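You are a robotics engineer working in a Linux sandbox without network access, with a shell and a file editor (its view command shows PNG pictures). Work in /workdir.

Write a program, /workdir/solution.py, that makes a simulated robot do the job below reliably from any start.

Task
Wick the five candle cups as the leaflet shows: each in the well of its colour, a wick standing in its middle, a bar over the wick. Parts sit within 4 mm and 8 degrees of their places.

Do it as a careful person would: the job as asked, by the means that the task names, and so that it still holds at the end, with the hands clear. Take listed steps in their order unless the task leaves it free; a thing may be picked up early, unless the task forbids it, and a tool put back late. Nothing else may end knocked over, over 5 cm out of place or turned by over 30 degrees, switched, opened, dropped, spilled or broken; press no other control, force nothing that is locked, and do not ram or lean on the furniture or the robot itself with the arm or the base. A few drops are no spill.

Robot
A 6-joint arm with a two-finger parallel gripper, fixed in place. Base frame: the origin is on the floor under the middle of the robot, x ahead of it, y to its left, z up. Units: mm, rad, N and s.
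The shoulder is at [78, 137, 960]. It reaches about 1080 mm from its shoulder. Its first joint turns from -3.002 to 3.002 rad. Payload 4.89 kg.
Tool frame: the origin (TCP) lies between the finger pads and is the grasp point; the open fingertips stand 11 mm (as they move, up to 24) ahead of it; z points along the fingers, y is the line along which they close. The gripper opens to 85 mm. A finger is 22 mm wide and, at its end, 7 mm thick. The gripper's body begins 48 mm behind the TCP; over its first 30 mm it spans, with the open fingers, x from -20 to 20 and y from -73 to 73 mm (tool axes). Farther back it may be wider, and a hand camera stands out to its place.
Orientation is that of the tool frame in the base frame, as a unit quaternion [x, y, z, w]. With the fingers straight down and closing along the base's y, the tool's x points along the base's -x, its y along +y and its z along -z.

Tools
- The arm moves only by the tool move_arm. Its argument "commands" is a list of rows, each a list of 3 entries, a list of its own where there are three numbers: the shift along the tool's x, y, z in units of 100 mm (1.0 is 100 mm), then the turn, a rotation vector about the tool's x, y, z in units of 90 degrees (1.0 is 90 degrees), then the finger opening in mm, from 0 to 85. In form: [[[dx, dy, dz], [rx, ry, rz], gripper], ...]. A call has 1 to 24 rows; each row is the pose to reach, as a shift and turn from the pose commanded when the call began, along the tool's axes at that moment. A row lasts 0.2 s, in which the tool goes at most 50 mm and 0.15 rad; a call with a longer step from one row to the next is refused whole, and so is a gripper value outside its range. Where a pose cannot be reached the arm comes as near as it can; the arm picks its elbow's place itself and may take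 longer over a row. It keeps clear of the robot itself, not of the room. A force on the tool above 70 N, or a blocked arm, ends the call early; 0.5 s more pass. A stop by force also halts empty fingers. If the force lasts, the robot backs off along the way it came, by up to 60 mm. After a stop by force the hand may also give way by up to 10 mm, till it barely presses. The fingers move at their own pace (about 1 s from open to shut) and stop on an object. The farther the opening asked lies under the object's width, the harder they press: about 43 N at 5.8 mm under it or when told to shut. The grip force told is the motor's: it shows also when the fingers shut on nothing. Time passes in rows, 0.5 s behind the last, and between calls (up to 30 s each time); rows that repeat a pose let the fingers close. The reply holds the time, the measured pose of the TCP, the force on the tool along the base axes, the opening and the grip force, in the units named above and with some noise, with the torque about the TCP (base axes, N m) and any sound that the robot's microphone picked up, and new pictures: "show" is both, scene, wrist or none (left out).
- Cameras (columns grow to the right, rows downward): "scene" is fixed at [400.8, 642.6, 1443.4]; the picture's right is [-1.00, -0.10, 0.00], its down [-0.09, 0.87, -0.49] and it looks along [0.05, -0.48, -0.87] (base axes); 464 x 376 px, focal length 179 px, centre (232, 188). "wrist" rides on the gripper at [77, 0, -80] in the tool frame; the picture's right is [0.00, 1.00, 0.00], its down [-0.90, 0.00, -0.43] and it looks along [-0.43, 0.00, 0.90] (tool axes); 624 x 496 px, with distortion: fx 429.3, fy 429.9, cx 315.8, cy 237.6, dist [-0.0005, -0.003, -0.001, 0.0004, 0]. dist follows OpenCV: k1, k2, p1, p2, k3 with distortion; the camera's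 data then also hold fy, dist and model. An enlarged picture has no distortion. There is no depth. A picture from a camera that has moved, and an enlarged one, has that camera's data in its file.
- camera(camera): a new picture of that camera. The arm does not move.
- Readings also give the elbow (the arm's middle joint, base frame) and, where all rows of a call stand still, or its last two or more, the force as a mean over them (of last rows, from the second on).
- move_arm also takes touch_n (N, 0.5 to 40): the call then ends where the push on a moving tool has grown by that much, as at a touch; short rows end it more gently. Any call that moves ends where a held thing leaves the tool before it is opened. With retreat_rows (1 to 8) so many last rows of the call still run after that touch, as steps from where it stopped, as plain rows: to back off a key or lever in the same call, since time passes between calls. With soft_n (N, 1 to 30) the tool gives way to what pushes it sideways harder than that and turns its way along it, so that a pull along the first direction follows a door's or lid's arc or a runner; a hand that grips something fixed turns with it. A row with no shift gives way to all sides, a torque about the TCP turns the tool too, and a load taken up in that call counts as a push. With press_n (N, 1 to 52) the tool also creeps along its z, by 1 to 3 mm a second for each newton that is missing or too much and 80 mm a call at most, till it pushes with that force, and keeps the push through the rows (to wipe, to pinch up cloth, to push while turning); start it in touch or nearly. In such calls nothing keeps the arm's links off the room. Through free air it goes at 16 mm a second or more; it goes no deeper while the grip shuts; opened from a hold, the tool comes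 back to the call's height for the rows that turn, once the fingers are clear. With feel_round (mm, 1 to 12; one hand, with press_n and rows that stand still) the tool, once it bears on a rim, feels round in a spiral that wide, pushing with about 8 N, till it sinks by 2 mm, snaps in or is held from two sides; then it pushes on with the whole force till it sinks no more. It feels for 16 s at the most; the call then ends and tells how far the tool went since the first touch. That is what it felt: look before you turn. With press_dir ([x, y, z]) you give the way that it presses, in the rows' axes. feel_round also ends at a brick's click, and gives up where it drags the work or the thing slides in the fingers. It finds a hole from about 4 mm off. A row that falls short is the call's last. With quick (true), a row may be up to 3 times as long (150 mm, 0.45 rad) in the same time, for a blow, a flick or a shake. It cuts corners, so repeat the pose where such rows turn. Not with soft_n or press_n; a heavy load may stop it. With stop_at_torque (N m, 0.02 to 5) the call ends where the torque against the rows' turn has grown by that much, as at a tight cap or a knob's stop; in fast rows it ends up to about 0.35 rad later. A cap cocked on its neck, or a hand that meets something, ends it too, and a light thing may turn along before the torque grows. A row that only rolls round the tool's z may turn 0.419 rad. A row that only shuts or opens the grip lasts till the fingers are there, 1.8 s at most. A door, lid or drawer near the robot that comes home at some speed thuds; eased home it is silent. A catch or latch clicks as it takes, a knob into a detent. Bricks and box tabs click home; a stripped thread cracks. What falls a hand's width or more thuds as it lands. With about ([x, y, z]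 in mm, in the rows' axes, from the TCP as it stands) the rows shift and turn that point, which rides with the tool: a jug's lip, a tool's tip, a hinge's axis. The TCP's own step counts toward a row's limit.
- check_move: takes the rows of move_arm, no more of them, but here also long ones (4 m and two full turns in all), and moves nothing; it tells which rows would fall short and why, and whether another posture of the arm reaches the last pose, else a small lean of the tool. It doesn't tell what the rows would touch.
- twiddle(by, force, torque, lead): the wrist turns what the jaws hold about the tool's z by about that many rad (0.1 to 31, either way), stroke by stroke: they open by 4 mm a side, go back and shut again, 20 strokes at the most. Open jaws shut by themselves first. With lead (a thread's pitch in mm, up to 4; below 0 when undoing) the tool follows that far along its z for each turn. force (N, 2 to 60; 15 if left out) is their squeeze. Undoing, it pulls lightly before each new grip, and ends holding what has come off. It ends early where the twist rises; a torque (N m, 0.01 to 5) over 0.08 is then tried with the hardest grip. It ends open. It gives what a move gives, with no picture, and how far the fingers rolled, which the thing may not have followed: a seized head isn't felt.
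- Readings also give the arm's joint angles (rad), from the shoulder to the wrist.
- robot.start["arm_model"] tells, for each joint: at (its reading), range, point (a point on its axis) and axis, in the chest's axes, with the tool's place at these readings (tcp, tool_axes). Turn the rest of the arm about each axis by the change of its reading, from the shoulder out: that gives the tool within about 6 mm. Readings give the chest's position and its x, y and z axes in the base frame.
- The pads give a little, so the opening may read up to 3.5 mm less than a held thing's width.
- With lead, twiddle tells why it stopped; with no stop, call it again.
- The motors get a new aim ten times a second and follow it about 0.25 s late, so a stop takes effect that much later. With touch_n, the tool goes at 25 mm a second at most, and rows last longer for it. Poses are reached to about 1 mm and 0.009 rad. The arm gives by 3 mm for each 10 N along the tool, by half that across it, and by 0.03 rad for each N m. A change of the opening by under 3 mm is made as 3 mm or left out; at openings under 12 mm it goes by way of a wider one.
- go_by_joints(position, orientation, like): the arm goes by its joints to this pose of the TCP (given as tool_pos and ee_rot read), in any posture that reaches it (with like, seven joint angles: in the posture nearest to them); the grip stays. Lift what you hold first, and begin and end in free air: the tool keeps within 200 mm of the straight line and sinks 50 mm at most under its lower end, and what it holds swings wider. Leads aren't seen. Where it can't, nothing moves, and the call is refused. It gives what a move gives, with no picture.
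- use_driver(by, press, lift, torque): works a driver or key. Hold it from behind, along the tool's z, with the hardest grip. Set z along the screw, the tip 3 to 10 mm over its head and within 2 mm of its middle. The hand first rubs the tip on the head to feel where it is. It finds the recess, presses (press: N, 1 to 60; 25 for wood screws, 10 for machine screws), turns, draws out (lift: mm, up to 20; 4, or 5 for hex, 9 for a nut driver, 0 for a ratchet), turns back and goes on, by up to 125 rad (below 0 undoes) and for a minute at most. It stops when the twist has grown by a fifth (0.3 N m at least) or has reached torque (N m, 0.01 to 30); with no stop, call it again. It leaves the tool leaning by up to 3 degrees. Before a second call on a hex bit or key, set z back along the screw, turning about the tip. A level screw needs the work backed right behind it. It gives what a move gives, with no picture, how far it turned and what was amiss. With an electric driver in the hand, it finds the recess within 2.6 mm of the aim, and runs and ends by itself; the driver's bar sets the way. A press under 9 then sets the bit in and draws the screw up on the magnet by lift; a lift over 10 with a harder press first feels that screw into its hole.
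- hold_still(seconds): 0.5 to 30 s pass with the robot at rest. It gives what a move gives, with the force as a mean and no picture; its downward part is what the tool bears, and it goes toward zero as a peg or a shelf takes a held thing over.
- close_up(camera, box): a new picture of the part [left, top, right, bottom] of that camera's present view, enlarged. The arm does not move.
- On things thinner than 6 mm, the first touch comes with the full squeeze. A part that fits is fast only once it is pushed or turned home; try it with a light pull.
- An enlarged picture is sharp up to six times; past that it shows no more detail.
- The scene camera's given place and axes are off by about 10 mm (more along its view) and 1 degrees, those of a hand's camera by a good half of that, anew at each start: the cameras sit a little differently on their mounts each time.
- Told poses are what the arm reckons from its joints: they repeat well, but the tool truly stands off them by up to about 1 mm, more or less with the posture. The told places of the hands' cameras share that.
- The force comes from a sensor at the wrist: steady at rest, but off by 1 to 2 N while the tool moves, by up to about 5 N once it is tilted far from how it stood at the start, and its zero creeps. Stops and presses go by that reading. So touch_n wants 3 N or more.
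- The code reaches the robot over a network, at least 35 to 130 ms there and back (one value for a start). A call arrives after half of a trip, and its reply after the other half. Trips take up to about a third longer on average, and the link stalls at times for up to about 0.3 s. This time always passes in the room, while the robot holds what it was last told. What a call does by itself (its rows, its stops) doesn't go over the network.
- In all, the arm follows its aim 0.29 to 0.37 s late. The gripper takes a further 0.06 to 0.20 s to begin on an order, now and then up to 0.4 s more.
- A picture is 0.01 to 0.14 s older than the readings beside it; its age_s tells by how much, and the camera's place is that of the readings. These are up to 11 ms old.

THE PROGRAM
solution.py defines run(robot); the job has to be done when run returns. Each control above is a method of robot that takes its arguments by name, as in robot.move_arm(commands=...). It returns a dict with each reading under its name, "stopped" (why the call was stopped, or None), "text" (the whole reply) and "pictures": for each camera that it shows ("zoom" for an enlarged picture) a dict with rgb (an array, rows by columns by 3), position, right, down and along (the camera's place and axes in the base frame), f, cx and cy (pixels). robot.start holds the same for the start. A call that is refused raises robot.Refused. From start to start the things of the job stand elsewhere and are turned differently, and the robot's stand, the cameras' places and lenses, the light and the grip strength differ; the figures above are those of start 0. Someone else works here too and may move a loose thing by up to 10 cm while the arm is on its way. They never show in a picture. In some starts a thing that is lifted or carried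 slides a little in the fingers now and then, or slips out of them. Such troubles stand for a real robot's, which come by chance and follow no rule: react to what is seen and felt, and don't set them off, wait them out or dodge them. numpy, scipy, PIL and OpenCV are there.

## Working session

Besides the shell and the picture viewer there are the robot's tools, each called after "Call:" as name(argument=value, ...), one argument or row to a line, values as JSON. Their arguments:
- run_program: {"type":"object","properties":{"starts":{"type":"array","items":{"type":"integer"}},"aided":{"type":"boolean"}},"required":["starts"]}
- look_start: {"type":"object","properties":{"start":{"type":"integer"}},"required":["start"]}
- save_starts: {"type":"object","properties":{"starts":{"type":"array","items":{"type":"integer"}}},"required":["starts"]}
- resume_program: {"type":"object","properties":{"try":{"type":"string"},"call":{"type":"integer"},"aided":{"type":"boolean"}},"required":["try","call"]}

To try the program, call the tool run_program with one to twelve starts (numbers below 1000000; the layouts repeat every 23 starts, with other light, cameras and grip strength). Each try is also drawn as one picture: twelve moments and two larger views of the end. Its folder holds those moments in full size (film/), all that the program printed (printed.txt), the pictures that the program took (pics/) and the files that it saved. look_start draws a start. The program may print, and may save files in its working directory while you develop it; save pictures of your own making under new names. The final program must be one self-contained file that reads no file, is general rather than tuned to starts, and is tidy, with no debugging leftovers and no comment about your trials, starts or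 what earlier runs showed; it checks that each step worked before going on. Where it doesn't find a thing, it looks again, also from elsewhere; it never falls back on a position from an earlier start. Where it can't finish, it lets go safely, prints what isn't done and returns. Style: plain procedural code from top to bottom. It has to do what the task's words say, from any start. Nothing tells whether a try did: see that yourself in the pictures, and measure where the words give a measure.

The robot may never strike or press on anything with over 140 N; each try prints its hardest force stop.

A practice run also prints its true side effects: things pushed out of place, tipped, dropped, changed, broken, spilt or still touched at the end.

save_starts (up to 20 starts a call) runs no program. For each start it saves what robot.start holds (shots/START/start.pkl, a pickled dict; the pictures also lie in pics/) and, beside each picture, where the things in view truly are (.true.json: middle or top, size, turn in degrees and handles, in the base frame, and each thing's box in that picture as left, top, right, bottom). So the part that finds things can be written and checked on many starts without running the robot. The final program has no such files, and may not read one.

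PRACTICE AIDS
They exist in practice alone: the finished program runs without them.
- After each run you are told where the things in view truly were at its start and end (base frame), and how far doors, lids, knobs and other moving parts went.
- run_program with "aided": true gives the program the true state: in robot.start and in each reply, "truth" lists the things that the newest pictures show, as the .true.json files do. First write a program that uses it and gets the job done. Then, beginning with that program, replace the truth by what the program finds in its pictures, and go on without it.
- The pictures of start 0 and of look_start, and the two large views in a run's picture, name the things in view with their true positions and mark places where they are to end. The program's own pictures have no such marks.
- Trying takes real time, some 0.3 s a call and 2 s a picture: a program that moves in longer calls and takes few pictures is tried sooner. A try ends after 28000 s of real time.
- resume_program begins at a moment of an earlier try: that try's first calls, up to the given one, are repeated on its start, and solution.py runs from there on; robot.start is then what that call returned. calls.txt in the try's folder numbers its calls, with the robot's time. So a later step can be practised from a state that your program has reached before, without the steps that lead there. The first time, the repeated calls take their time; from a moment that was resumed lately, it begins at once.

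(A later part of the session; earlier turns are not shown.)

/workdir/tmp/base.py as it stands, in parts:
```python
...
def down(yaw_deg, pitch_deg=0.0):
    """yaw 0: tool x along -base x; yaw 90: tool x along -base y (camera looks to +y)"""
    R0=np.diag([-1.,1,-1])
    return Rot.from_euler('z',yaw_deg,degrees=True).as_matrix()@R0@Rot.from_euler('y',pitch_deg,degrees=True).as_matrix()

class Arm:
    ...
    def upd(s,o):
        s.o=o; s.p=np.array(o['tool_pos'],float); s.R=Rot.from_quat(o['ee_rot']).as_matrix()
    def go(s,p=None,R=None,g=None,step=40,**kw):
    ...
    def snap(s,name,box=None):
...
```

Call:
run_program(
  starts=[0],
  aided=true,
)

```text
start 0: the program ran to its end; ended at 21 s after 20 calls; force stops 0; side effects: none; picture: runs/004_start0/film.png
truly, at the start (base frame, mm): pouring jig middle [405.0, 684.0, 762.0], turned 0.0 degrees; candle cup middle [72.0, 578.0, 776.0], turned -108.0 degrees; centring bar middle [654.0, 581.0, 763.0], turned 0.0 degrees; candle cup middle [94.0, 417.0, 773.0], turned -155.0 degrees; tabbed wick middle [645.0, 457.0, 789.0], turned 0.0 degrees; centring bar middle [755.0, 570.0, 763.0], turned 0.0 degrees; candle cup middle [210.0, 570.0, 776.0], turned 0.0 degrees; centring bar middle [639.0, 709.0, 755.0], turned 5.0 degrees; candle cup middle [318.0, 415.0, 772.0], turned 144.0 degrees; tabbed wick middle [604.0, 503.0, 789.0], turned -145.0 degrees; centring bar middle [764.0, 715.0, 753.0], turned -106.0 degrees; candle cup middle [449.0, 454.0, 776.0], turned -80.0 degrees; tabbed wick middle [675.0, 512.0, 789.0], turned 0.0 degrees; centring bar middle [655.0, 670.0, 763.0], turned 0.0 degrees
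truly, at the end (base frame, mm): pouring jig middle [405.0, 684.0, 762.0], turned 0.0 degrees; candle cup middle [72.0, 578.0, 776.0], turned -108.0 degrees; tabbed wick middle [518.0, 384.0, 780.0], turned 133.0 degrees; centring bar middle [654.0, 581.0, 763.0], turned 0.0 degrees; candle cup middle [94.0, 417.0, 773.0], turned -155.0 degrees; tabbed wick middle [645.0, 457.0, 789.0], turned 0.0 degrees; centring bar middle [755.0, 570.0, 763.0], turned 0.0 degrees; candle cup middle [210.0, 570.0, 776.0], turned 0.0 degrees; centring bar middle [639.0, 709.0, 755.0], turned 5.0 degrees; candle cup middle [318.0, 415.0, 772.0], turned 144.0 degrees; tabbed wick middle [604.0, 503.0, 789.0], turned -145.0 degrees; centring bar middle [764.0, 715.0, 753.0], turned -106.0 degrees; candle cup middle [449.0, 454.0, 776.0], turned -80.0 degrees; tabbed wick middle [675.0, 512.0, 789.0], turned 0.0 degrees; centring bar middle [655.0, 670.0, 763.0], turned 0.0 degrees; candle board middle [405.0, 585.0, 750.0], turned 0.0 degrees
62.0], 'size': [370.0, 96.0, 26.0], 'yaw': 0.0, 'tilt': 0, 'foot_top_z': [749.0, 775.0]}, {'name': 'candle cup', 'centre': [72.0, 578.0, 776.0], 'size': [52.0, 52.0, 55.0], 'yaw': -108.0, 'tilt': 0, 'foot_top_z': [749.0, 804.0]}, {'name': 'centring bar', 'centre': [654.0, 581.0, 763.0], 'size': [66.0, 16.0, 12.0], 'yaw': 0.0, 'tilt': 0, 'foot_top_z': [757.0, 769.0]}, {'name': 'candle cup', 'centre': [94.0, 417.0, 773.0], 'size': [52.0, 52.0, 55.0], 'yaw': -155.0, 'tilt': 15, 'foot_top_z': [737.0, 808.0]}, {'name': 'tabbed wick', 'centre': [645.0, 457.0, 789.0], 'size': [20.0, 20.0, 80.0], 'yaw': 0.0, 'tilt': 0, 'foot_top_z': [749.0, 829.0]}, {'name': 'centring bar', 'centre': [755.0, 570.0, 763.0], 'size': [66.0, 16.0, 12.0], 'yaw': 0.0, 'tilt': 0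, 'foot_top_z': [757.0, 769.0]}, {'name': 'candle cup', 'centre': [210.0, 570.0, 776.0], 'size': [52.0, 52.0, 55.0], 'yaw': 0.0, 'tilt': 0, 'foot_top_z': [749.0, 804.0]}, {'name': 'centring bar', 'centre': [639.0, 709.0, 755.0], 'size': [66.0, 16.0, 12.0], 'yaw': 5.0, 'tilt': 0, 'foot_top_z': [749.0, 761.0]}, {'name': 'candle cup', 'centre': [318.0, 415.0, 772.0], 'size': [52.0, 52.0, 55.0], 'yaw': 144.0, 'tilt': 14, 'foot_top_z': [737.0, 808.0]}, {'name': 'tabbed wick', 'centre': [604.0, 503.0, 789.0], 'size': [20.0, 20.0, 80.0], 'yaw': -145.0, 'tilt': 0, 'foot_top_z': [749.0, 829.0]}, {'name': 'centring bar', 'centre': [764.0, 715.0, 753.0], 'size': [66.0, 16.0, 12.0], 'yaw': -106.0, 'tilt': 5, 'foot_top_z': [744.0, 762.0]}, {'name': 'candle cup', 'centre': [449.0, 454.0, 776.0], 'size': [52.0, 52.0, 55.0], 'yaw': -80.0, 'tilt': 0, 'foot_top_z': [749.0, 804.0]}, {'name': 'tabbed wick', 'centre': [675.0, 512.0, 789.0], 'size': [20.0, 20.0, 80.0], 'yaw': 0.0, 'tilt': 0, 'foot_top_z': [749.0, 829.0]}, {'name': 'centring bar', 'centre': [655.0, 670.0, 763.0], 'size': [66.0, 16.0, 12.0], 'yaw': 0.0, 'tilt': 0, 'foot_top_z': [757.0, 769.0]}, {'name': 'candle leaflet', 'centre': [405.0, 845.0, 873.0], 'size': [420.0, 193.0, 265.0], 'yaw': 0.0, 'tilt': 0, 'foot_top_z': [740.0, 1005.0]}, {'name': 'candle board', 'centre': [405.0, 585.0, 750.0], 'size': [860.0, 300.0, 21.0], 'yaw': 0.0, 'tilt': 0, 'foot_top_z': [740.0, 761.0]}]
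1.99 times; it has an f, cx and cy of its own {'position': array([ 404.7,  541.6, 1098.8]), 'right': array([-1.    , -0.0053,  0.0062]), 'down': array([6.000e-04, 7.007e-01, 7.134e-01]), 'along': array([-0.0082,  0.7134, -0.7007]), 'f': 856.2, 'cx': 631.4, 'cy': 474.3, 'age_s': 0.04} (497, 624, 3)
```

```bash
cd /workdir; ls -R runs/004_start0 | head -60; cut -c1-400 runs/004_start0/printed.txt; cat runs/004_start0/calls.txt | cut -c1-200
```

```text
runs/004_start0:
calls.txt
e0.pkl
e0.png
e1.pkl
e1.png
e1a.pkl
e1a.png
e1b.pkl
e1b.png
e1c.pkl
e1c.png
e1d.pkl
e1d.png
e2.pkl
e2.png
e3.pkl
e3.png
e4.pkl
e4.png
e5.pkl
e5.png
e6.pkl
e6.png
film
film.png
pics
printed.txt
solution.py

runs/004_start0/film:
00_0s.png
01_0s.png
02_5s.png
03_5s.png
04_5s.png
05_11s.png
06_11s.png
07_16s.png
08_16s.png
09_16s.png
10_21s.png
11_21s.png

runs/004_start0/pics:
000_scene.json
000_scene.png
000_wrist.json
000_wrist.png
004_wrist.json
004_wrist.png
006_wrist.json
006_wrist.png
007_zoom.json
007_zoom.png
008_zoom.json
008_zoom.png
009_zoom.json
009_zoom.png
010_zoom.json
dict_keys(['stopped', 'text', 't', 'tool_pos', 'ee_rot', 'force', 'moment', 'finger_gap', 'grasp_force', 'joint angles', 'elbow', 'chest position', 'chest axes', 'truth', 'pictures', 'arm_model'])
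t: 5.2
tool_pos: [405.9, 599.7, 1081.6]
ee_rot: [-0.706, 0.708, -0.002, 0.001]
force: [0.2, -0.1, -0.4]
moment: [0.03, 0.0, 0.01]
finger_gap: 85.0
grasp_force: 0.1
joint angles: [0.855, 0.457, 0.0, 1.159, 1.616, 1.574, -0.714]
elbow: [178.0, 145.9, 1341.0]
joints allow a turn about the tool's z of: [3.665, -2.269]
chest position: [-0.1, -0.0, 959.9]
chest axes: [[1.0, 0.0, 0.0], [0.0, 1.0, 0.0], [0.0, 0.0, 1.0]]
t: 7.5
tool_pos: [403.9, 640.2, 1049.9]
ee_rot: [0.698, -0.695, -0.126, -0.121]
force: [1.0, 0.2, 0.6]
moment: [-0.04, 0.12, 0.06]
finger_gap: 85.0
grasp_force: 0.2
joint angles: [0.81, 0.401, 0.0, 1.424, 2.079, 1.326, -0.735]
elbow: [169.0, 124.9, 1351.1]
joints allow a turn about the tool's z of: [3.665, -2.269]
chest position: [-0.1, -0.0, 959.9]
chest axes: [[1.0, 0.0, 0.0], [0.0, 1.0, 0.0], [0.0, 0.0, 1.0]] [[ 0.00294181 -0.99996603 -0.00770026]
 [-0.93902749 -0.00540996  0.34379953]
 [-0.3438295   0.00621936 -0.9390115 ]]
taken [{'name': 'pouring jig', 'centre': [405.0, 684.0, 762.0], 'size': [370.0, 96.0, 26.0], 'yaw': 0.0, 'tilt': 0, 'foot_top_z': [749.0, 775.0]}, {'name': 'candle cup', 'centre': [72.0, 578.0, 776.0], 'size': [52.0, 52.0, 55.0], 'yaw': -108.0, 'tilt': 0, 'foot_top_z': [749.0, 804.0]}, {'name': 'centring bar', 'centre': [654.0, 581.0, 763.0], 'size': [66.0, 16.0, 12.0], 'yaw': 0.0, 'tilt': 0, 'foo
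1.99 times; it has an f, cx and cy of its own {'position': array([ 404.7,  541.6, 1098.8]), 'right': array([-1.    , -0.0053,  0.0062]), 'down': array([6.000e-04, 7.007e-01, 7.134e-01]), 'along': array([-0.0082,  0.7134, -0.7007]), 'f': 856.2, 'cx': 631.4, 'cy': 474.3, 'age_s': 0.04} (497, 624, 3)
1 0.9 s move_arm
2 5.2 s move_arm
3 5.3 s camera
4 7.5 s move_arm
5 7.6 s camera
6 7.7 s close_up
7 7.8 s close_up
8 8.0 s close_up
9 8.1 s close_up
10 10.7 s move_arm
11 10.8 s camera
12 12.5 s move_arm
13 12.6 s camera
14 14.3 s move_arm
15 14.4 s camera
16 15.9 s move_arm
17 18.2 s move_arm
18 18.3 s camera
19 20.4 s move_arm
20 20.5 s camera
```

View /workdir/runs/004_start0/film.png

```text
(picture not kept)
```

```bash
cd /workdir/runs/004_start0; python3 -c "
import cv2,numpy as np
r=lambda n:cv2.resize(cv2.imread(n+'.png'),(624,496))[::-1,::-1]
cv2.imwrite('../../tmp/x1.png',np.vstack([np.hstack([r('e1'),r('e0')]),np.hstack([r('e1d'),r('e1c')])]))
cv2.imwrite('../../tmp/x2.png',np.vstack([np.hstack([r('e2'),r('e3')]),np.hstack([r('e4'),r('e5')])]))
"
```

```text
(no output)
```

View /workdir/tmp/x1.png

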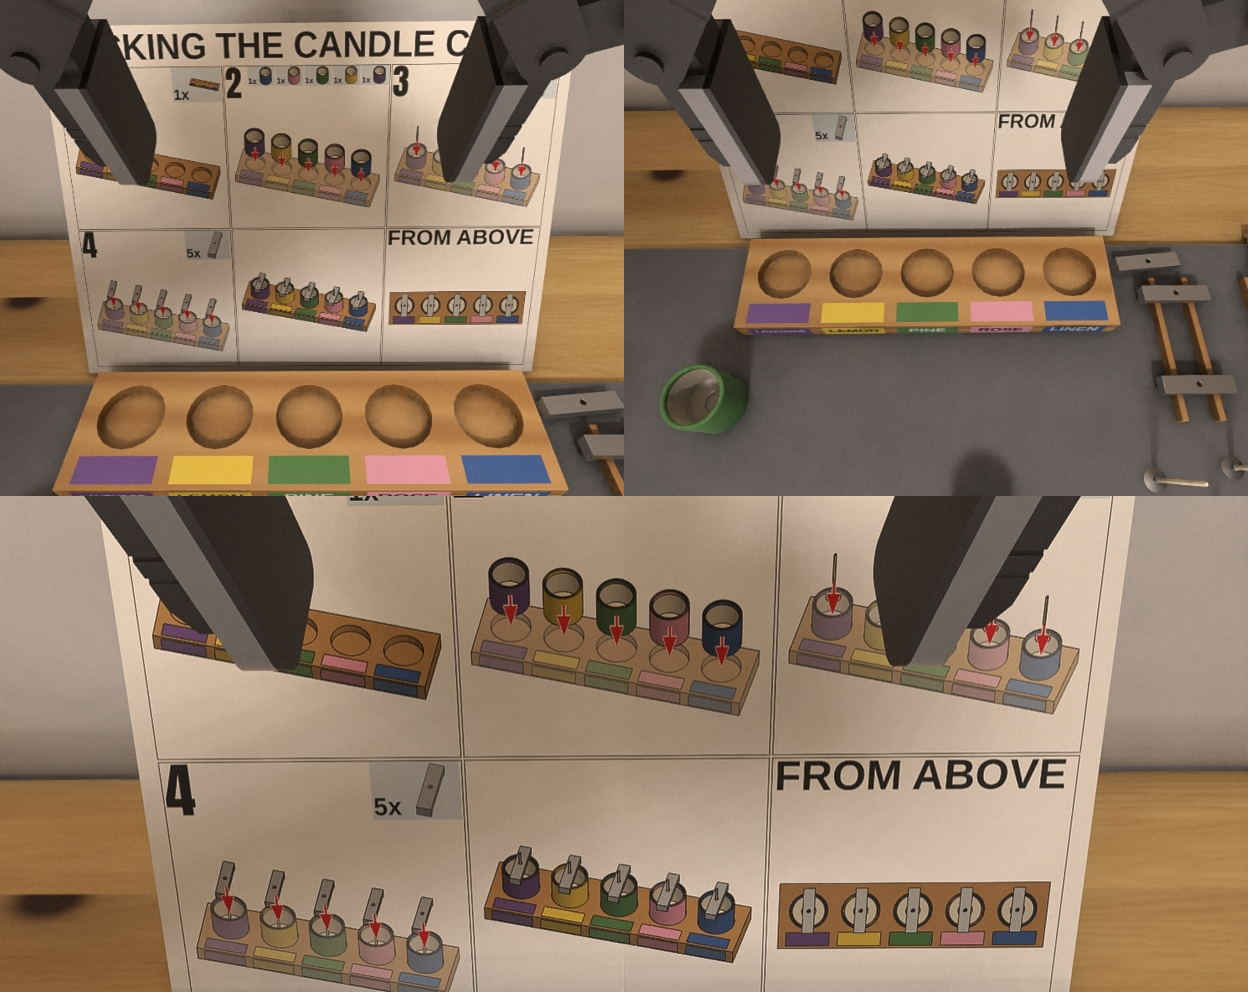

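View /workdir/tmp/x2.png

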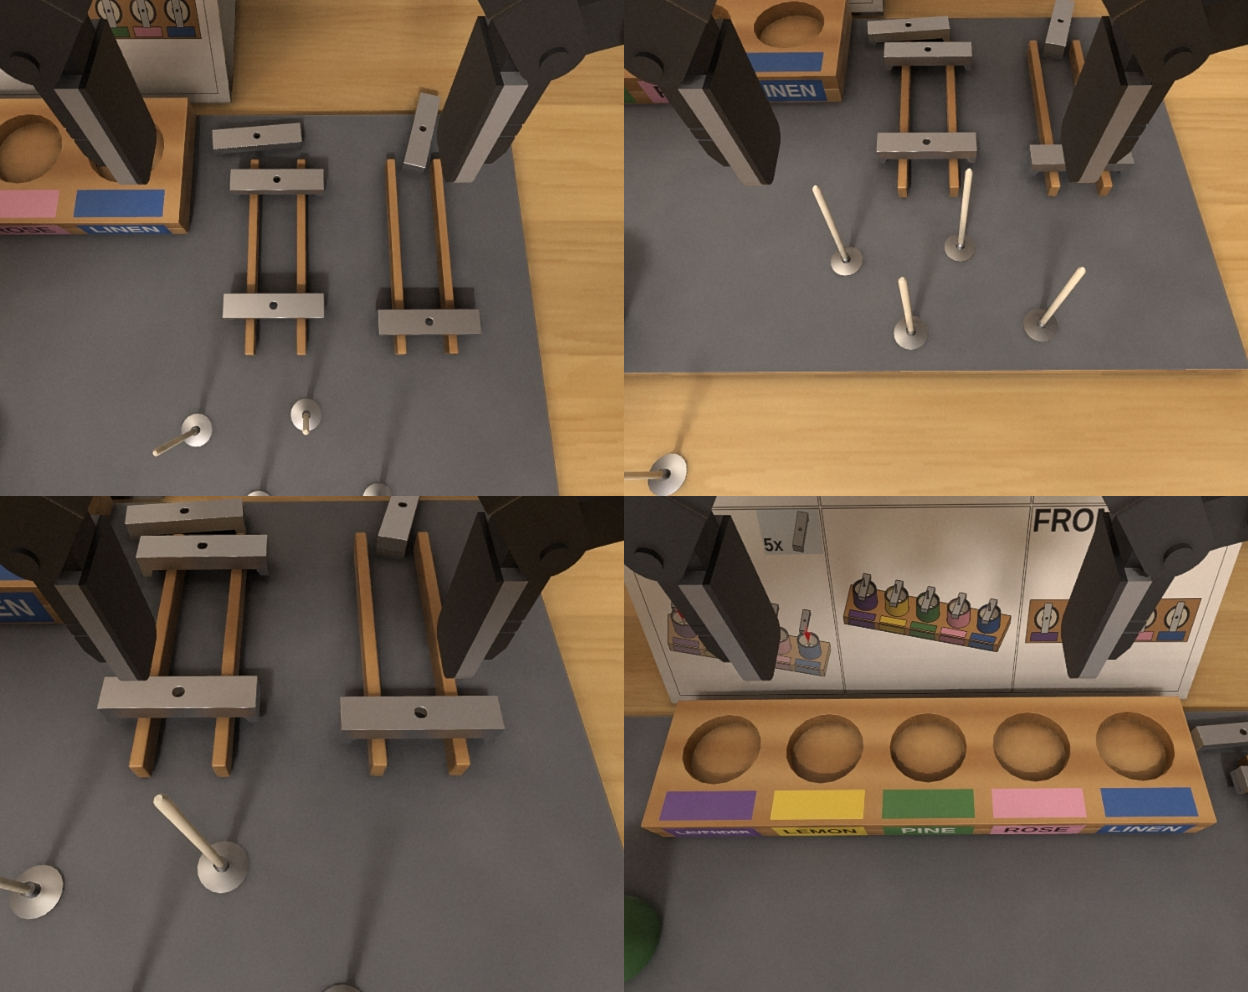

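```bash
cd /workdir; cat >> tmp/base.py <<'E'

CAM=np.array([77.,0,-80]); 
def look_pose(target,dist,yaw,pitch):
    R=down(yaw,pitch)
    al=R@np.array([-0.43,0,0.9029])
    return np.array(target)-al*dist-R@CAM,R
E
cat tmp/base.py > solution.py; cat >> solution.py <<'E'
def run(robot):
    a=Arm(robot)
    jx,jy=205,684
    a.go([a.p[0],a.p[1],1080])
    for k,(yaw,pitch,dist) in enumerate([(90,25,330),(90,0,330),(30,0,330),(150,0,330),(180,25,330),(0,25,330),(90,40,330),(90,10,250)]):
        p,R=look_pose([jx,jy-10,775],dist,yaw,pitch); print(p)
        o=a.go(p,R); print(o['tool_pos'],o['joint angles']); a.snap('c%d'%k)
    a.snap('c7z',[212,158,412,318])
    # bar on its side
    b=np.array([495,689,757.])
    a.go([400,600,1000])
    for k,(yaw,pitch,dist) in enumerate([(90,25,220),(37,-20,200),(127,-20,200),(217,0,200)]):
        p,R=look_pose(b,dist,yaw,pitch); print(p)
        a.go([p[0],p[1],960],R)
        o=a.go(p,R); print(o['tool_pos'],o['joint angles']); a.snap('b%d'%k); a.snap('b%dz'%k,[212,158,412,318])
        a.go([p[0],p[1],960],R)
    b=np.array([335,337,770.])
    for k,(yaw,pitch,dist) in enumerate([(0,-20,220)]):
        p,R=look_pose(b,dist,yaw,pitch); print(p)
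        a.go([p[0],p[1],960],R)
        o=a.go(p,R); print(o['tool_pos'],o['joint angles']); a.snap('w%d'%k); a.snap('w%dz'%k,[162,118,462,358])
        a.go([p[0],p[1],960],R)
    b=np.array([245,469,790.])
    for k,(yaw,pitch,dist) in enumerate([(90,25,200),(90,-10,200)]):
        p,R=look_pose(b,dist,yaw,pitch); print(p)
        a.go([p[0],p[1],960],R)
        o=a.go(p,R); print(o['tool_pos'],o['joint angles']); a.snap('u%d'%k); a.snap('u%dz'%k,[212,158,412,318])
        a.go([p[0],p[1],960],R)
    a.go([450,250,900],down(90,25))
    for g in (85,70,52,35,16,4,0):
        o=a.go(g=g); o=a.go(); print(g,o['finger_gap'],o['t']); a.snap('g%d'%g)
    a.go([450,450,900],down(45),85)
    for tgt in ([700,640,770],[764,715,770]):
        d=a.R.T@(np.array(tgt)-a.p)
        o=robot.check_move(commands=[[list(d/100),[0,0,0],85]]); print(o)
E
```

```text
(no output)
```

Call:
run_program(
  starts=[6],
)

```text
start 6: the program ran to its end; ended at 85 s after 79 calls; force stops 1, the hardest at 70 N; side effects: none; picture: runs/005_start6/film.png
truly, at the start (base frame, mm): pouring jig middle [205.0, 684.0, 762.0], turned 0.0 degrees; candle cup middle [-107.0, 520.0, 776.0], turned 86.0 degrees; tabbed wick middle [335.0, 337.0, 780.0], turned -160.0 degrees; centring bar middle [455.0, 570.0, 763.0], turned 0.0 degrees; candle cup middle [109.0, 418.0, 773.0], turned 152.0 degrees; tabbed wick middle [445.0, 457.0, 789.0], turned 0.0 degrees; centring bar middle [555.0, 570.0, 763.0], turned 0.0 degrees; candle cup middle [245.0, 469.0, 776.0], turned 173.0 degrees; tabbed wick middle [505.0, 457.0, 789.0], turned 0.0 degrees; centring bar middle [455.0, 620.0, 763.0], turned 0.0 degrees; candle cup middle [-177.0, 522.0, 776.0], turned 1.0 degrees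; tabbed wick middle [415.0, 512.0, 789.0], turned 0.0 degrees; centring bar middle [616.0, 663.0, 755.0], turned -59.0 degrees; candle cup middle [126.0, 550.0, 776.0], turned 120.0 degrees; tabbed wick middle [475.0, 512.0, 789.0], turned 0.0 degrees; centring bar middle [495.0, 689.0, 757.0], turned -53.0 degrees
truly, at the end (base frame, mm): pouring jig middle [205.0, 684.0, 762.0], turned 0.0 degrees; candle cup middle [-107.0, 520.0, 776.0], turned 86.0 degrees; tabbed wick middle [335.0, 337.0, 780.0], turned -160.0 degrees; centring bar middle [455.0, 570.0, 763.0], turned 0.0 degrees; candle cup middle [109.0, 418.0, 773.0], turned 152.0 degrees; tabbed wick middle [445.0, 457.0, 789.0], turned 0.0 degrees; centring bar middle [555.0, 570.0, 763.0], turned 0.0 degrees; candle cup middle [245.0, 469.0, 776.0], turned 173.0 degrees; tabbed wick middle [505.0, 457.0, 789.0], turned 0.0 degrees; centring bar middle [455.0, 620.0, 763.0], turned 0.0 degrees; candle cup middle [-177.0, 522.0, 776.0], turned 1.0 degrees; tabbed wick middle [415.0, 512.0, 789.0], turned 0.0 degrees; centring bar middle [616.0, 663.0, 755.0], turned -59.0 degrees; candle cup middle [126.0, 550.0, 776.0], turned 120.0 degrees; tabbed wick middle [475.0, 512.0, 789.0], turned 0.0 degrees; centring bar middle [495.0, 689.0, 757.0], turned -53.0 degrees
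[205.         707.2932331  999.96405153]
[204.9, 707.7, 1000.8] [1.23, 0.887, 0.0, 0.606, 1.079, 1.716, -0.309]
[205.    609.1   992.957]
[205.7, 608.6, 992.8] [1.117, 0.337, 0.0, 1.56, 1.894, 1.562, -0.454]
[148.79495129 641.55       992.957     ]
[147.9, 641.5, 992.5] [1.227, 0.387, 0.0, 1.491, 1.876, 1.574, 0.703]
[261.20504871 641.55       992.957     ]
[261.5, 641.7, 992.9] [1.065, 0.445, 0.0, 1.407, 1.85, 1.567, -1.55]
[171.7067669  674.         999.96405153]
[171.5, 673.0, 1000.4] [1.358, 0.464, 0.0, 1.449, 2.014, 2.002, -1.808]
[238.2932331  674.         999.96405153]
[194.6, 674.6, 999.2] [1.192, 0.33, 0.0, 1.737, 2.506, 1.607, -3.061]
[205.         764.38377469 983.68166456]
STOP stopped in row 16: the force on the tool passed its limit at 70 N (the readings are from after the stop); the commanded pose is now the measured one
[200.2, 736.3, 990.9] [1.358, 0.991, 0.0, 0.494, 1.063, 2.066, -0.946]
[205.         669.26824422 923.80737923]
[205.1, 670.3, 923.1] [1.185, 0.62, 0.0, 1.283, 1.735, 1.639, -0.379]
[495.         723.18756828 871.96062465]
[472.4, 693.5, 958.3] [0.934, 1.223, 0.0, 0.066, 0.991, 1.789, -0.606]
[460.77238311 663.20764067 848.43610251]
[461.0, 662.7, 847.2] [0.878, 0.719, 0.0, 1.501, 2.557, 1.651, 0.22]
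[520.79235933 654.77238311 848.43610251]
[519.9, 655.3, 849.0] [0.684, 0.838, 0.0, 1.178, 2.019, 1.22, -1.536]
[502.18771959 694.41633521 857.58      ]
[501.5, 694.7, 857.9] [0.84, 0.92, 0.0, 0.956, 1.876, 1.567, -2.946]
[277.88482411 337.         875.46369862]
[486.8, 675.7, 960.2] [0.848, 0.798, 0.0, 0.909, 1.693, 1.599, -3.06]
[245.         503.35017468 884.96000158]
[244.7, 503.3, 885.3] [1.061, 0.459, 0.0, 1.642, 1.714, 1.777, -0.473]
[245.         442.67119651 887.4891302 ]
[244.5, 442.4, 887.5] [0.831, 0.089, 0.0, 2.241, 2.456, 1.456, -0.73]
85 85.0 67.6
70 70.6 70.0
52 52.3 72.4
35 35.1 74.9
16 16.4 77.3
4 4.3 79.8
0 0.0 82.0
{'stopped': None, 'text': 'every row is in reach', 'every row is in reach': '', 'pictures': {}}
{'stopped': None, 'text': 'would fall short: row 1 (row 1: joint 3 at its end (1 is at the shoulder); short by 84.0 mm and 0.0 rad; no clear posture reaches the last pose from here)', 'would fall short': 'row 1 (row 1: joint 3 at its end (1 is at the shoulder); short by 84.0 mm and 0.0 rad; no clear posture reaches the last pose from here)', 'pictures': {}}
```

```bash
cd /workdir/runs/005_start6; ls film; sed -n 10,20p calls.txt; cat > ../../tmp/sheet.py <<'E'
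import sys,cv2,numpy as np
out=sys.argv[1]; cols=int(sys.argv[2]); fs=sys.argv[3:]
W,H=(624,496) if cols<=3 else (468,372)
ims=[]
for f in fs:
    im=cv2.resize(cv2.imread(f if f.endswith('.png') or f.endswith('.jpg') else f+'.png'),(W,H),interpolation=cv2.INTER_AREA)
    cv2.putText(im,f.split('/')[-1],(4,16),0,0.55,(0,0,255),2); ims.append(im)
while len(ims)%cols: ims.append(np.zeros_like(ims[0]))
cv2.imwrite(out,np.vstack([np.hstack(ims[k:k+cols]) for k in range(0,len(ims),cols)]))
E
python3 ../../tmp/sheet.py ../../tmp/x1.png 3 b0z b1z b2z b3z u0z u1z;  python3 ../../tmp/sheet.py ../../tmp/x2.png 3 g85 g52 g16 g4 c6 c0
```

```text
00_0s.png
01_6s.png
02_21s.png
03_28s.png
04_34s.png
05_40s.png
06_51s.png
07_56s.png
08_62s.png
09_68s.png
10_80s.png
11_85s.png
10 14.8 s move_arm
11 14.9 s camera
12 17.5 s move_arm
13 17.6 s camera
14 21.4 s move_arm
15 21.5 s camera
16 23.7 s move_arm
17 23.8 s camera
18 23.9 s close_up
19 25.9 s move_arm
20 28.2 s move_arm
```

View /workdir/tmp/x1.png

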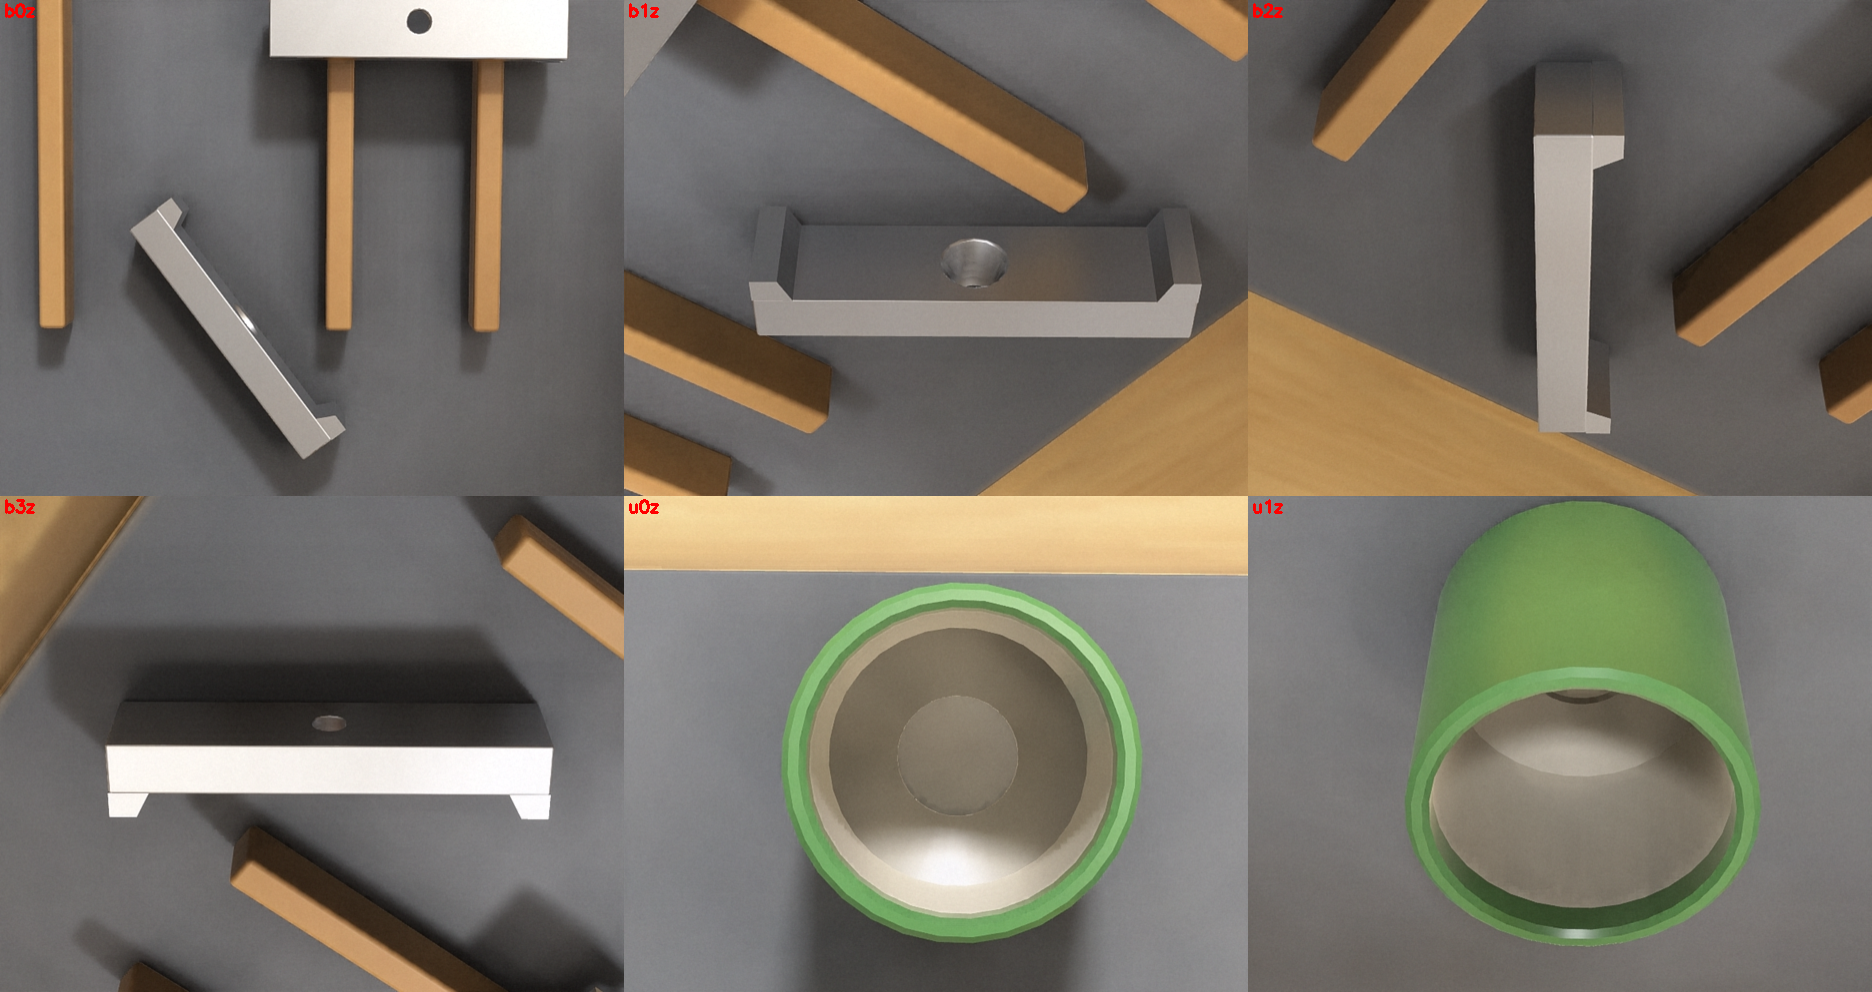

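View /workdir/tmp/x2.png

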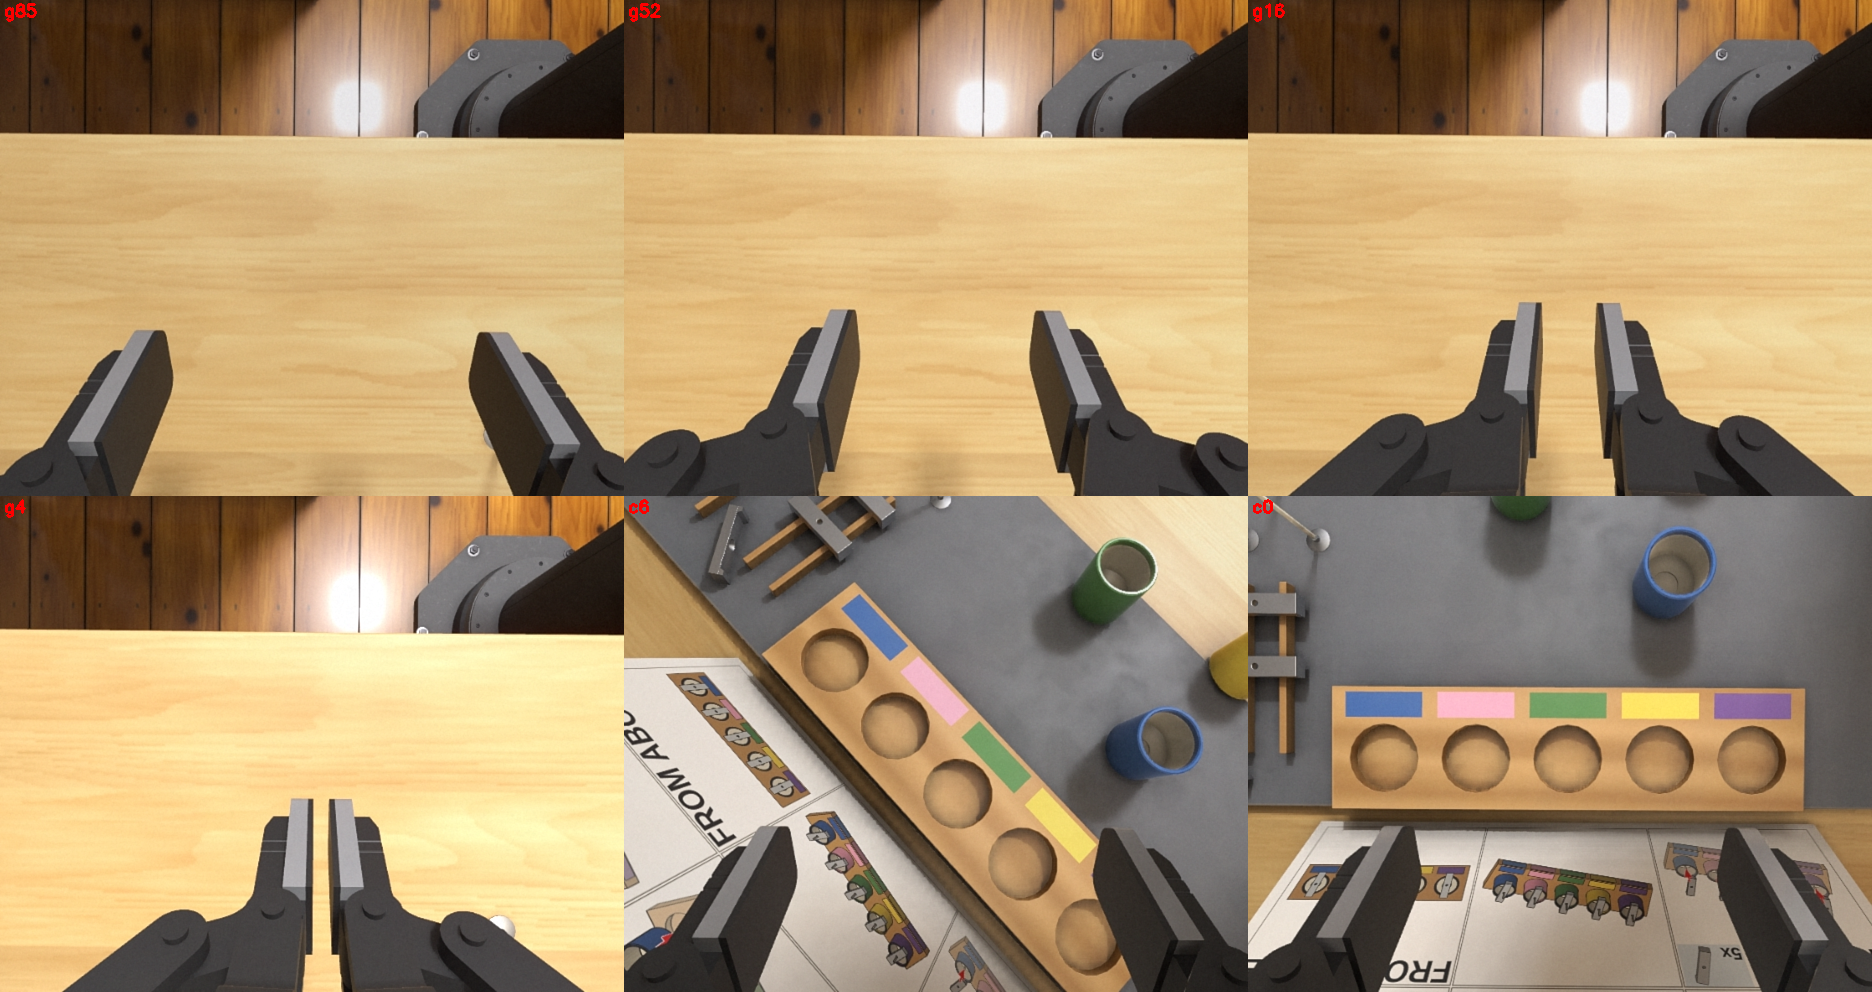

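View /workdir/runs/005_start6/film.png

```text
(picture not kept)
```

```bash
cd /workdir; cat tmp/base.py > solution.py; cat >> solution.py <<'E'
def run(robot):
    a=Arm(robot)
    def pr(tag,o): print(tag,o['t'],o['tool_pos'],o['ee_rot'],o['force'],o['finger_gap'],o['stopped'])
    Z=[[0,0,0],[0,0,0],85]
    pr('go',a.go([300,560,900],down(90)))
    for k in range(3): pr('zero',robot.move_arm(commands=[Z]))
    pr('hold',robot.hold_still(seconds=1))
    for k in range(4):
        pr('x+40',robot.move_arm(commands=[[[.4,0,0],[0,0,0],85]]))
        pr('zero',robot.move_arm(commands=[Z]))
        pr('x-40',robot.move_arm(commands=[[[-.4,0,0],[0,0,0],85]]*2))
    for k in range(5):
        pr('y+.4',robot.move_arm(commands=[[[0,.004,0],[0,0,0],85]]))
    o=robot.move_arm(commands=[Z],show='wrist'); a.upd(o); pr('z',o)
    pic=o['pictures']['wrist']; print(a.R.T@(pic['position']-a.p), a.R.T@pic['along'])
    for g in (85,66,52,16,0):
        a.go([300,560,785],down(90),g); a.go(); a.go()
        o=a.go([300,560,750],touch_n=3,step=2); pr('touch%d'%g,o); print(o['text'])
        o=robot.hold_still(seconds=0.5); a.upd(o); pr('hold',o)
    a.go([300,560,785],down(90),0)
    o=a.go([300,560,750],touch_n=3,step=40); pr('touchfast',o)
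    a.go([300,560,900],down(90),0)
    o=robot.move_arm(commands=[[[0,0,0],[0,0,0],85]]); pr('open',o)
    o=robot.move_arm(commands=[[[0,0,0],[0,0,0],10]]); pr('close',o)
    a.upd(o)
    o=a.go([800,700,900],down(45)); print(o['text'])
    o=robot.move_arm(commands=[[[0,0,0],[0,0,0],10]]); print(o['text'])
    a.go([300,450,1000],down(90),85)
    a.go([-100,450,1000],down(150,0),85); a.snap('t0')
    a.go([-100,350,1000],down(180,0),85); a.snap('t1')
    a.go([100,500,1100],down(90,-20),85); a.snap('t2')
    a.go([300,500,1100],down(90,-20),85); a.snap('t3')
    o=robot.close_up(camera='scene',box=[200,0,464,214]); cv2.imwrite('s0.png',o['pictures']['zoom']['rgb'][:,:,::-1])
E
```

```text
(no output)
```

Call:
run_program(
  starts=[6],
)

```text
start 6: the program ran to its end; ended at 87 s after 65 calls; force stops 0; side effects: none; picture: runs/006_start6/film.png
truly, at the start (base frame, mm): pouring jig middle [205.0, 684.0, 762.0], turned 0.0 degrees; candle cup middle [-107.0, 520.0, 776.0], turned 86.0 degrees; tabbed wick middle [335.0, 337.0, 780.0], turned -160.0 degrees; centring bar middle [455.0, 570.0, 763.0], turned 0.0 degrees; candle cup middle [109.0, 418.0, 773.0], turned 152.0 degrees; tabbed wick middle [445.0, 457.0, 789.0], turned 0.0 degrees; centring bar middle [555.0, 570.0, 763.0], turned 0.0 degrees; candle cup middle [245.0, 469.0, 776.0], turned 173.0 degrees; tabbed wick middle [505.0, 457.0, 789.0], turned 0.0 degrees; centring bar middle [455.0, 620.0, 763.0], turned 0.0 degrees; candle cup middle [-177.0, 522.0, 776.0], turned 1.0 degrees; tabbed wick middle [415.0, 512.0, 789.0], turned 0.0 degrees; centring bar middle [616.0, 663.0, 755.0], turned -59.0 degrees; candle cup middle [126.0, 550.0, 776.0], turned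 120.0 degrees; tabbed wick middle [475.0, 512.0, 789.0], turned 0.0 degrees; centring bar middle [495.0, 689.0, 757.0], turned -53.0 degrees
truly, at the end (base frame, mm): pouring jig middle [205.0, 684.0, 762.0], turned 0.0 degrees; candle cup middle [-107.0, 520.0, 776.0], turned 86.0 degrees; tabbed wick middle [335.0, 337.0, 780.0], turned -160.0 degrees; centring bar middle [455.0, 570.0, 763.0], turned 0.0 degrees; candle cup middle [109.0, 418.0, 773.0], turned 152.0 degrees; tabbed wick middle [445.0, 457.0, 789.0], turned 0.0 degrees; centring bar middle [555.0, 570.0, 763.0], turned 0.0 degrees; candle cup middle [245.0, 469.0, 776.0], turned 173.0 degrees; tabbed wick middle [505.0, 457.0, 789.0], turned 0.0 degrees; centring bar middle [455.0, 620.0, 763.0], turned 0.0 degrees; candle cup middle [-177.0, 522.0, 776.0], turned 1.0 degrees; tabbed wick middle [415.0, 512.0, 789.0], turned 0.0 degrees; centring bar middle [616.0, 663.0, 755.0], turned -59.0 degrees; candle cup middle [126.0, 550.0, 776.0], turned 120.0 degrees; tabbed wick middle [475.0, 512.0, 789.0], turned 0.0 degrees; centring bar middle [495.0, 689.0, 757.0], turned -53.0 degrees
row's line, as far along as the tool got
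touch0 61.1 [299.7, 560.7, 772.8] [-0.707, 0.707, -0.003, 0.002] [-0.3, 0.1, 0.9] 0.0 stopped in row 9: the force on the tool changed by as much as was asked; the commanded pose now lies on the row's line, as far along as the tool got
t: 61.1
tool_pos: [299.7, 560.7, 772.8]
ee_rot: [-0.707, 0.707, -0.003, 0.002]
force: [-0.3, 0.1, 0.9]
moment: [-0.02, -0.04, -0.01]
finger_gap: 0.0
grasp_force: 28.4
joint angles: [0.948, 0.595, 0.0, 1.836, 2.435, 1.576, -0.623]
elbow: [194.2, 198.0, 1312.2]
joints allow a turn about the tool's z of: [3.665, -2.443]
chest position: [-0.0, 0.1, 959.9]
chest axes: [[1.0, 0.0, 0.0], [0.0, 1.0, 0.0], [0.0, 0.0, 1.0]]
stopped in row 9: the force on the tool changed by as much as was asked; the commanded pose now lies on the row's line, as far along as the tool got
hold 62.2 [299.7, 560.7, 772.8] [-0.707, 0.707, -0.003, 0.002] [-0.3, 0.3, 0.8] 0.0 None
STOP stopped in row 1: the force on the tool changed by as much as was asked; the commanded pose now lies on the row's line, as far along as the tool got
touchfast 64.8 [300.4, 559.5, 773.1] [-0.707, 0.707, 0.001, 0.001] [-0.2, 0.7, 0.9] 0.0 stopped in row 1: the force on the tool changed by as much as was asked; the commanded pose now lies on the row's line, as far along as the tool got
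open 68.5 [300.0, 560.2, 899.6] [-0.707, 0.707, 0.001, 0.0] [-0.1, 0.7, 0.1] 84.6 None
close 70.5 [300.0, 560.2, 899.6] [-0.707, 0.707, 0.001, 0.0] [-0.1, 1.0, -0.1] 10.1 None
t: 73.4
tool_pos: [676.8, 664.8, 899.4]
ee_rot: [-0.469, 0.883, 0.001, 0.0]
force: [-0.4, 0.7, 0.1]
moment: [-0.1, -0.06, 0.0]
finger_gap: 0.0
grasp_force: 31.8
joint angles: [0.674, 1.337, 0.0, 0.023, 1.36, 1.569, -0.304]
elbow: [378.9, 262.9, 1058.9]
out of reach, approached as far as the arm can: row 10 (row 10: joint 3 at its end (1 is at the shoulder); short by 8.0 mm and 0.017 rad)
joints allow a turn about the tool's z of: [3.316, -2.618]
chest position: [0.1, 0.1, 959.9]
chest axes: [[1.0, -0.0001, 0.0], [0.0001, 1.0, 0.0], [0.0, 0.0, 1.0]]
t: 74.6
tool_pos: [676.7, 664.9, 899.8]
ee_rot: [-0.469, 0.883, 0.001, 0.0]
force: [-0.4, 0.7, 0.0]
mean force: [-0.18, 0.74, 0.25]
moment: [-0.09, -0.06, -0.01]
finger_gap: 10.1
grasp_force: 0.0
joint angles: [0.674, 1.337, 0.0, 0.019, 1.36, 1.569, -0.304]
elbow: [379.0, 264.0, 1058.1]
joints allow a turn about the tool's z of: [3.316, -2.618]
chest position: [-0.0, 0.1, 959.9]
chest axes: [[1.0, 0.0, 0.0], [0.0, 1.0, 0.0], [0.0, 0.0, 1.0]]
```

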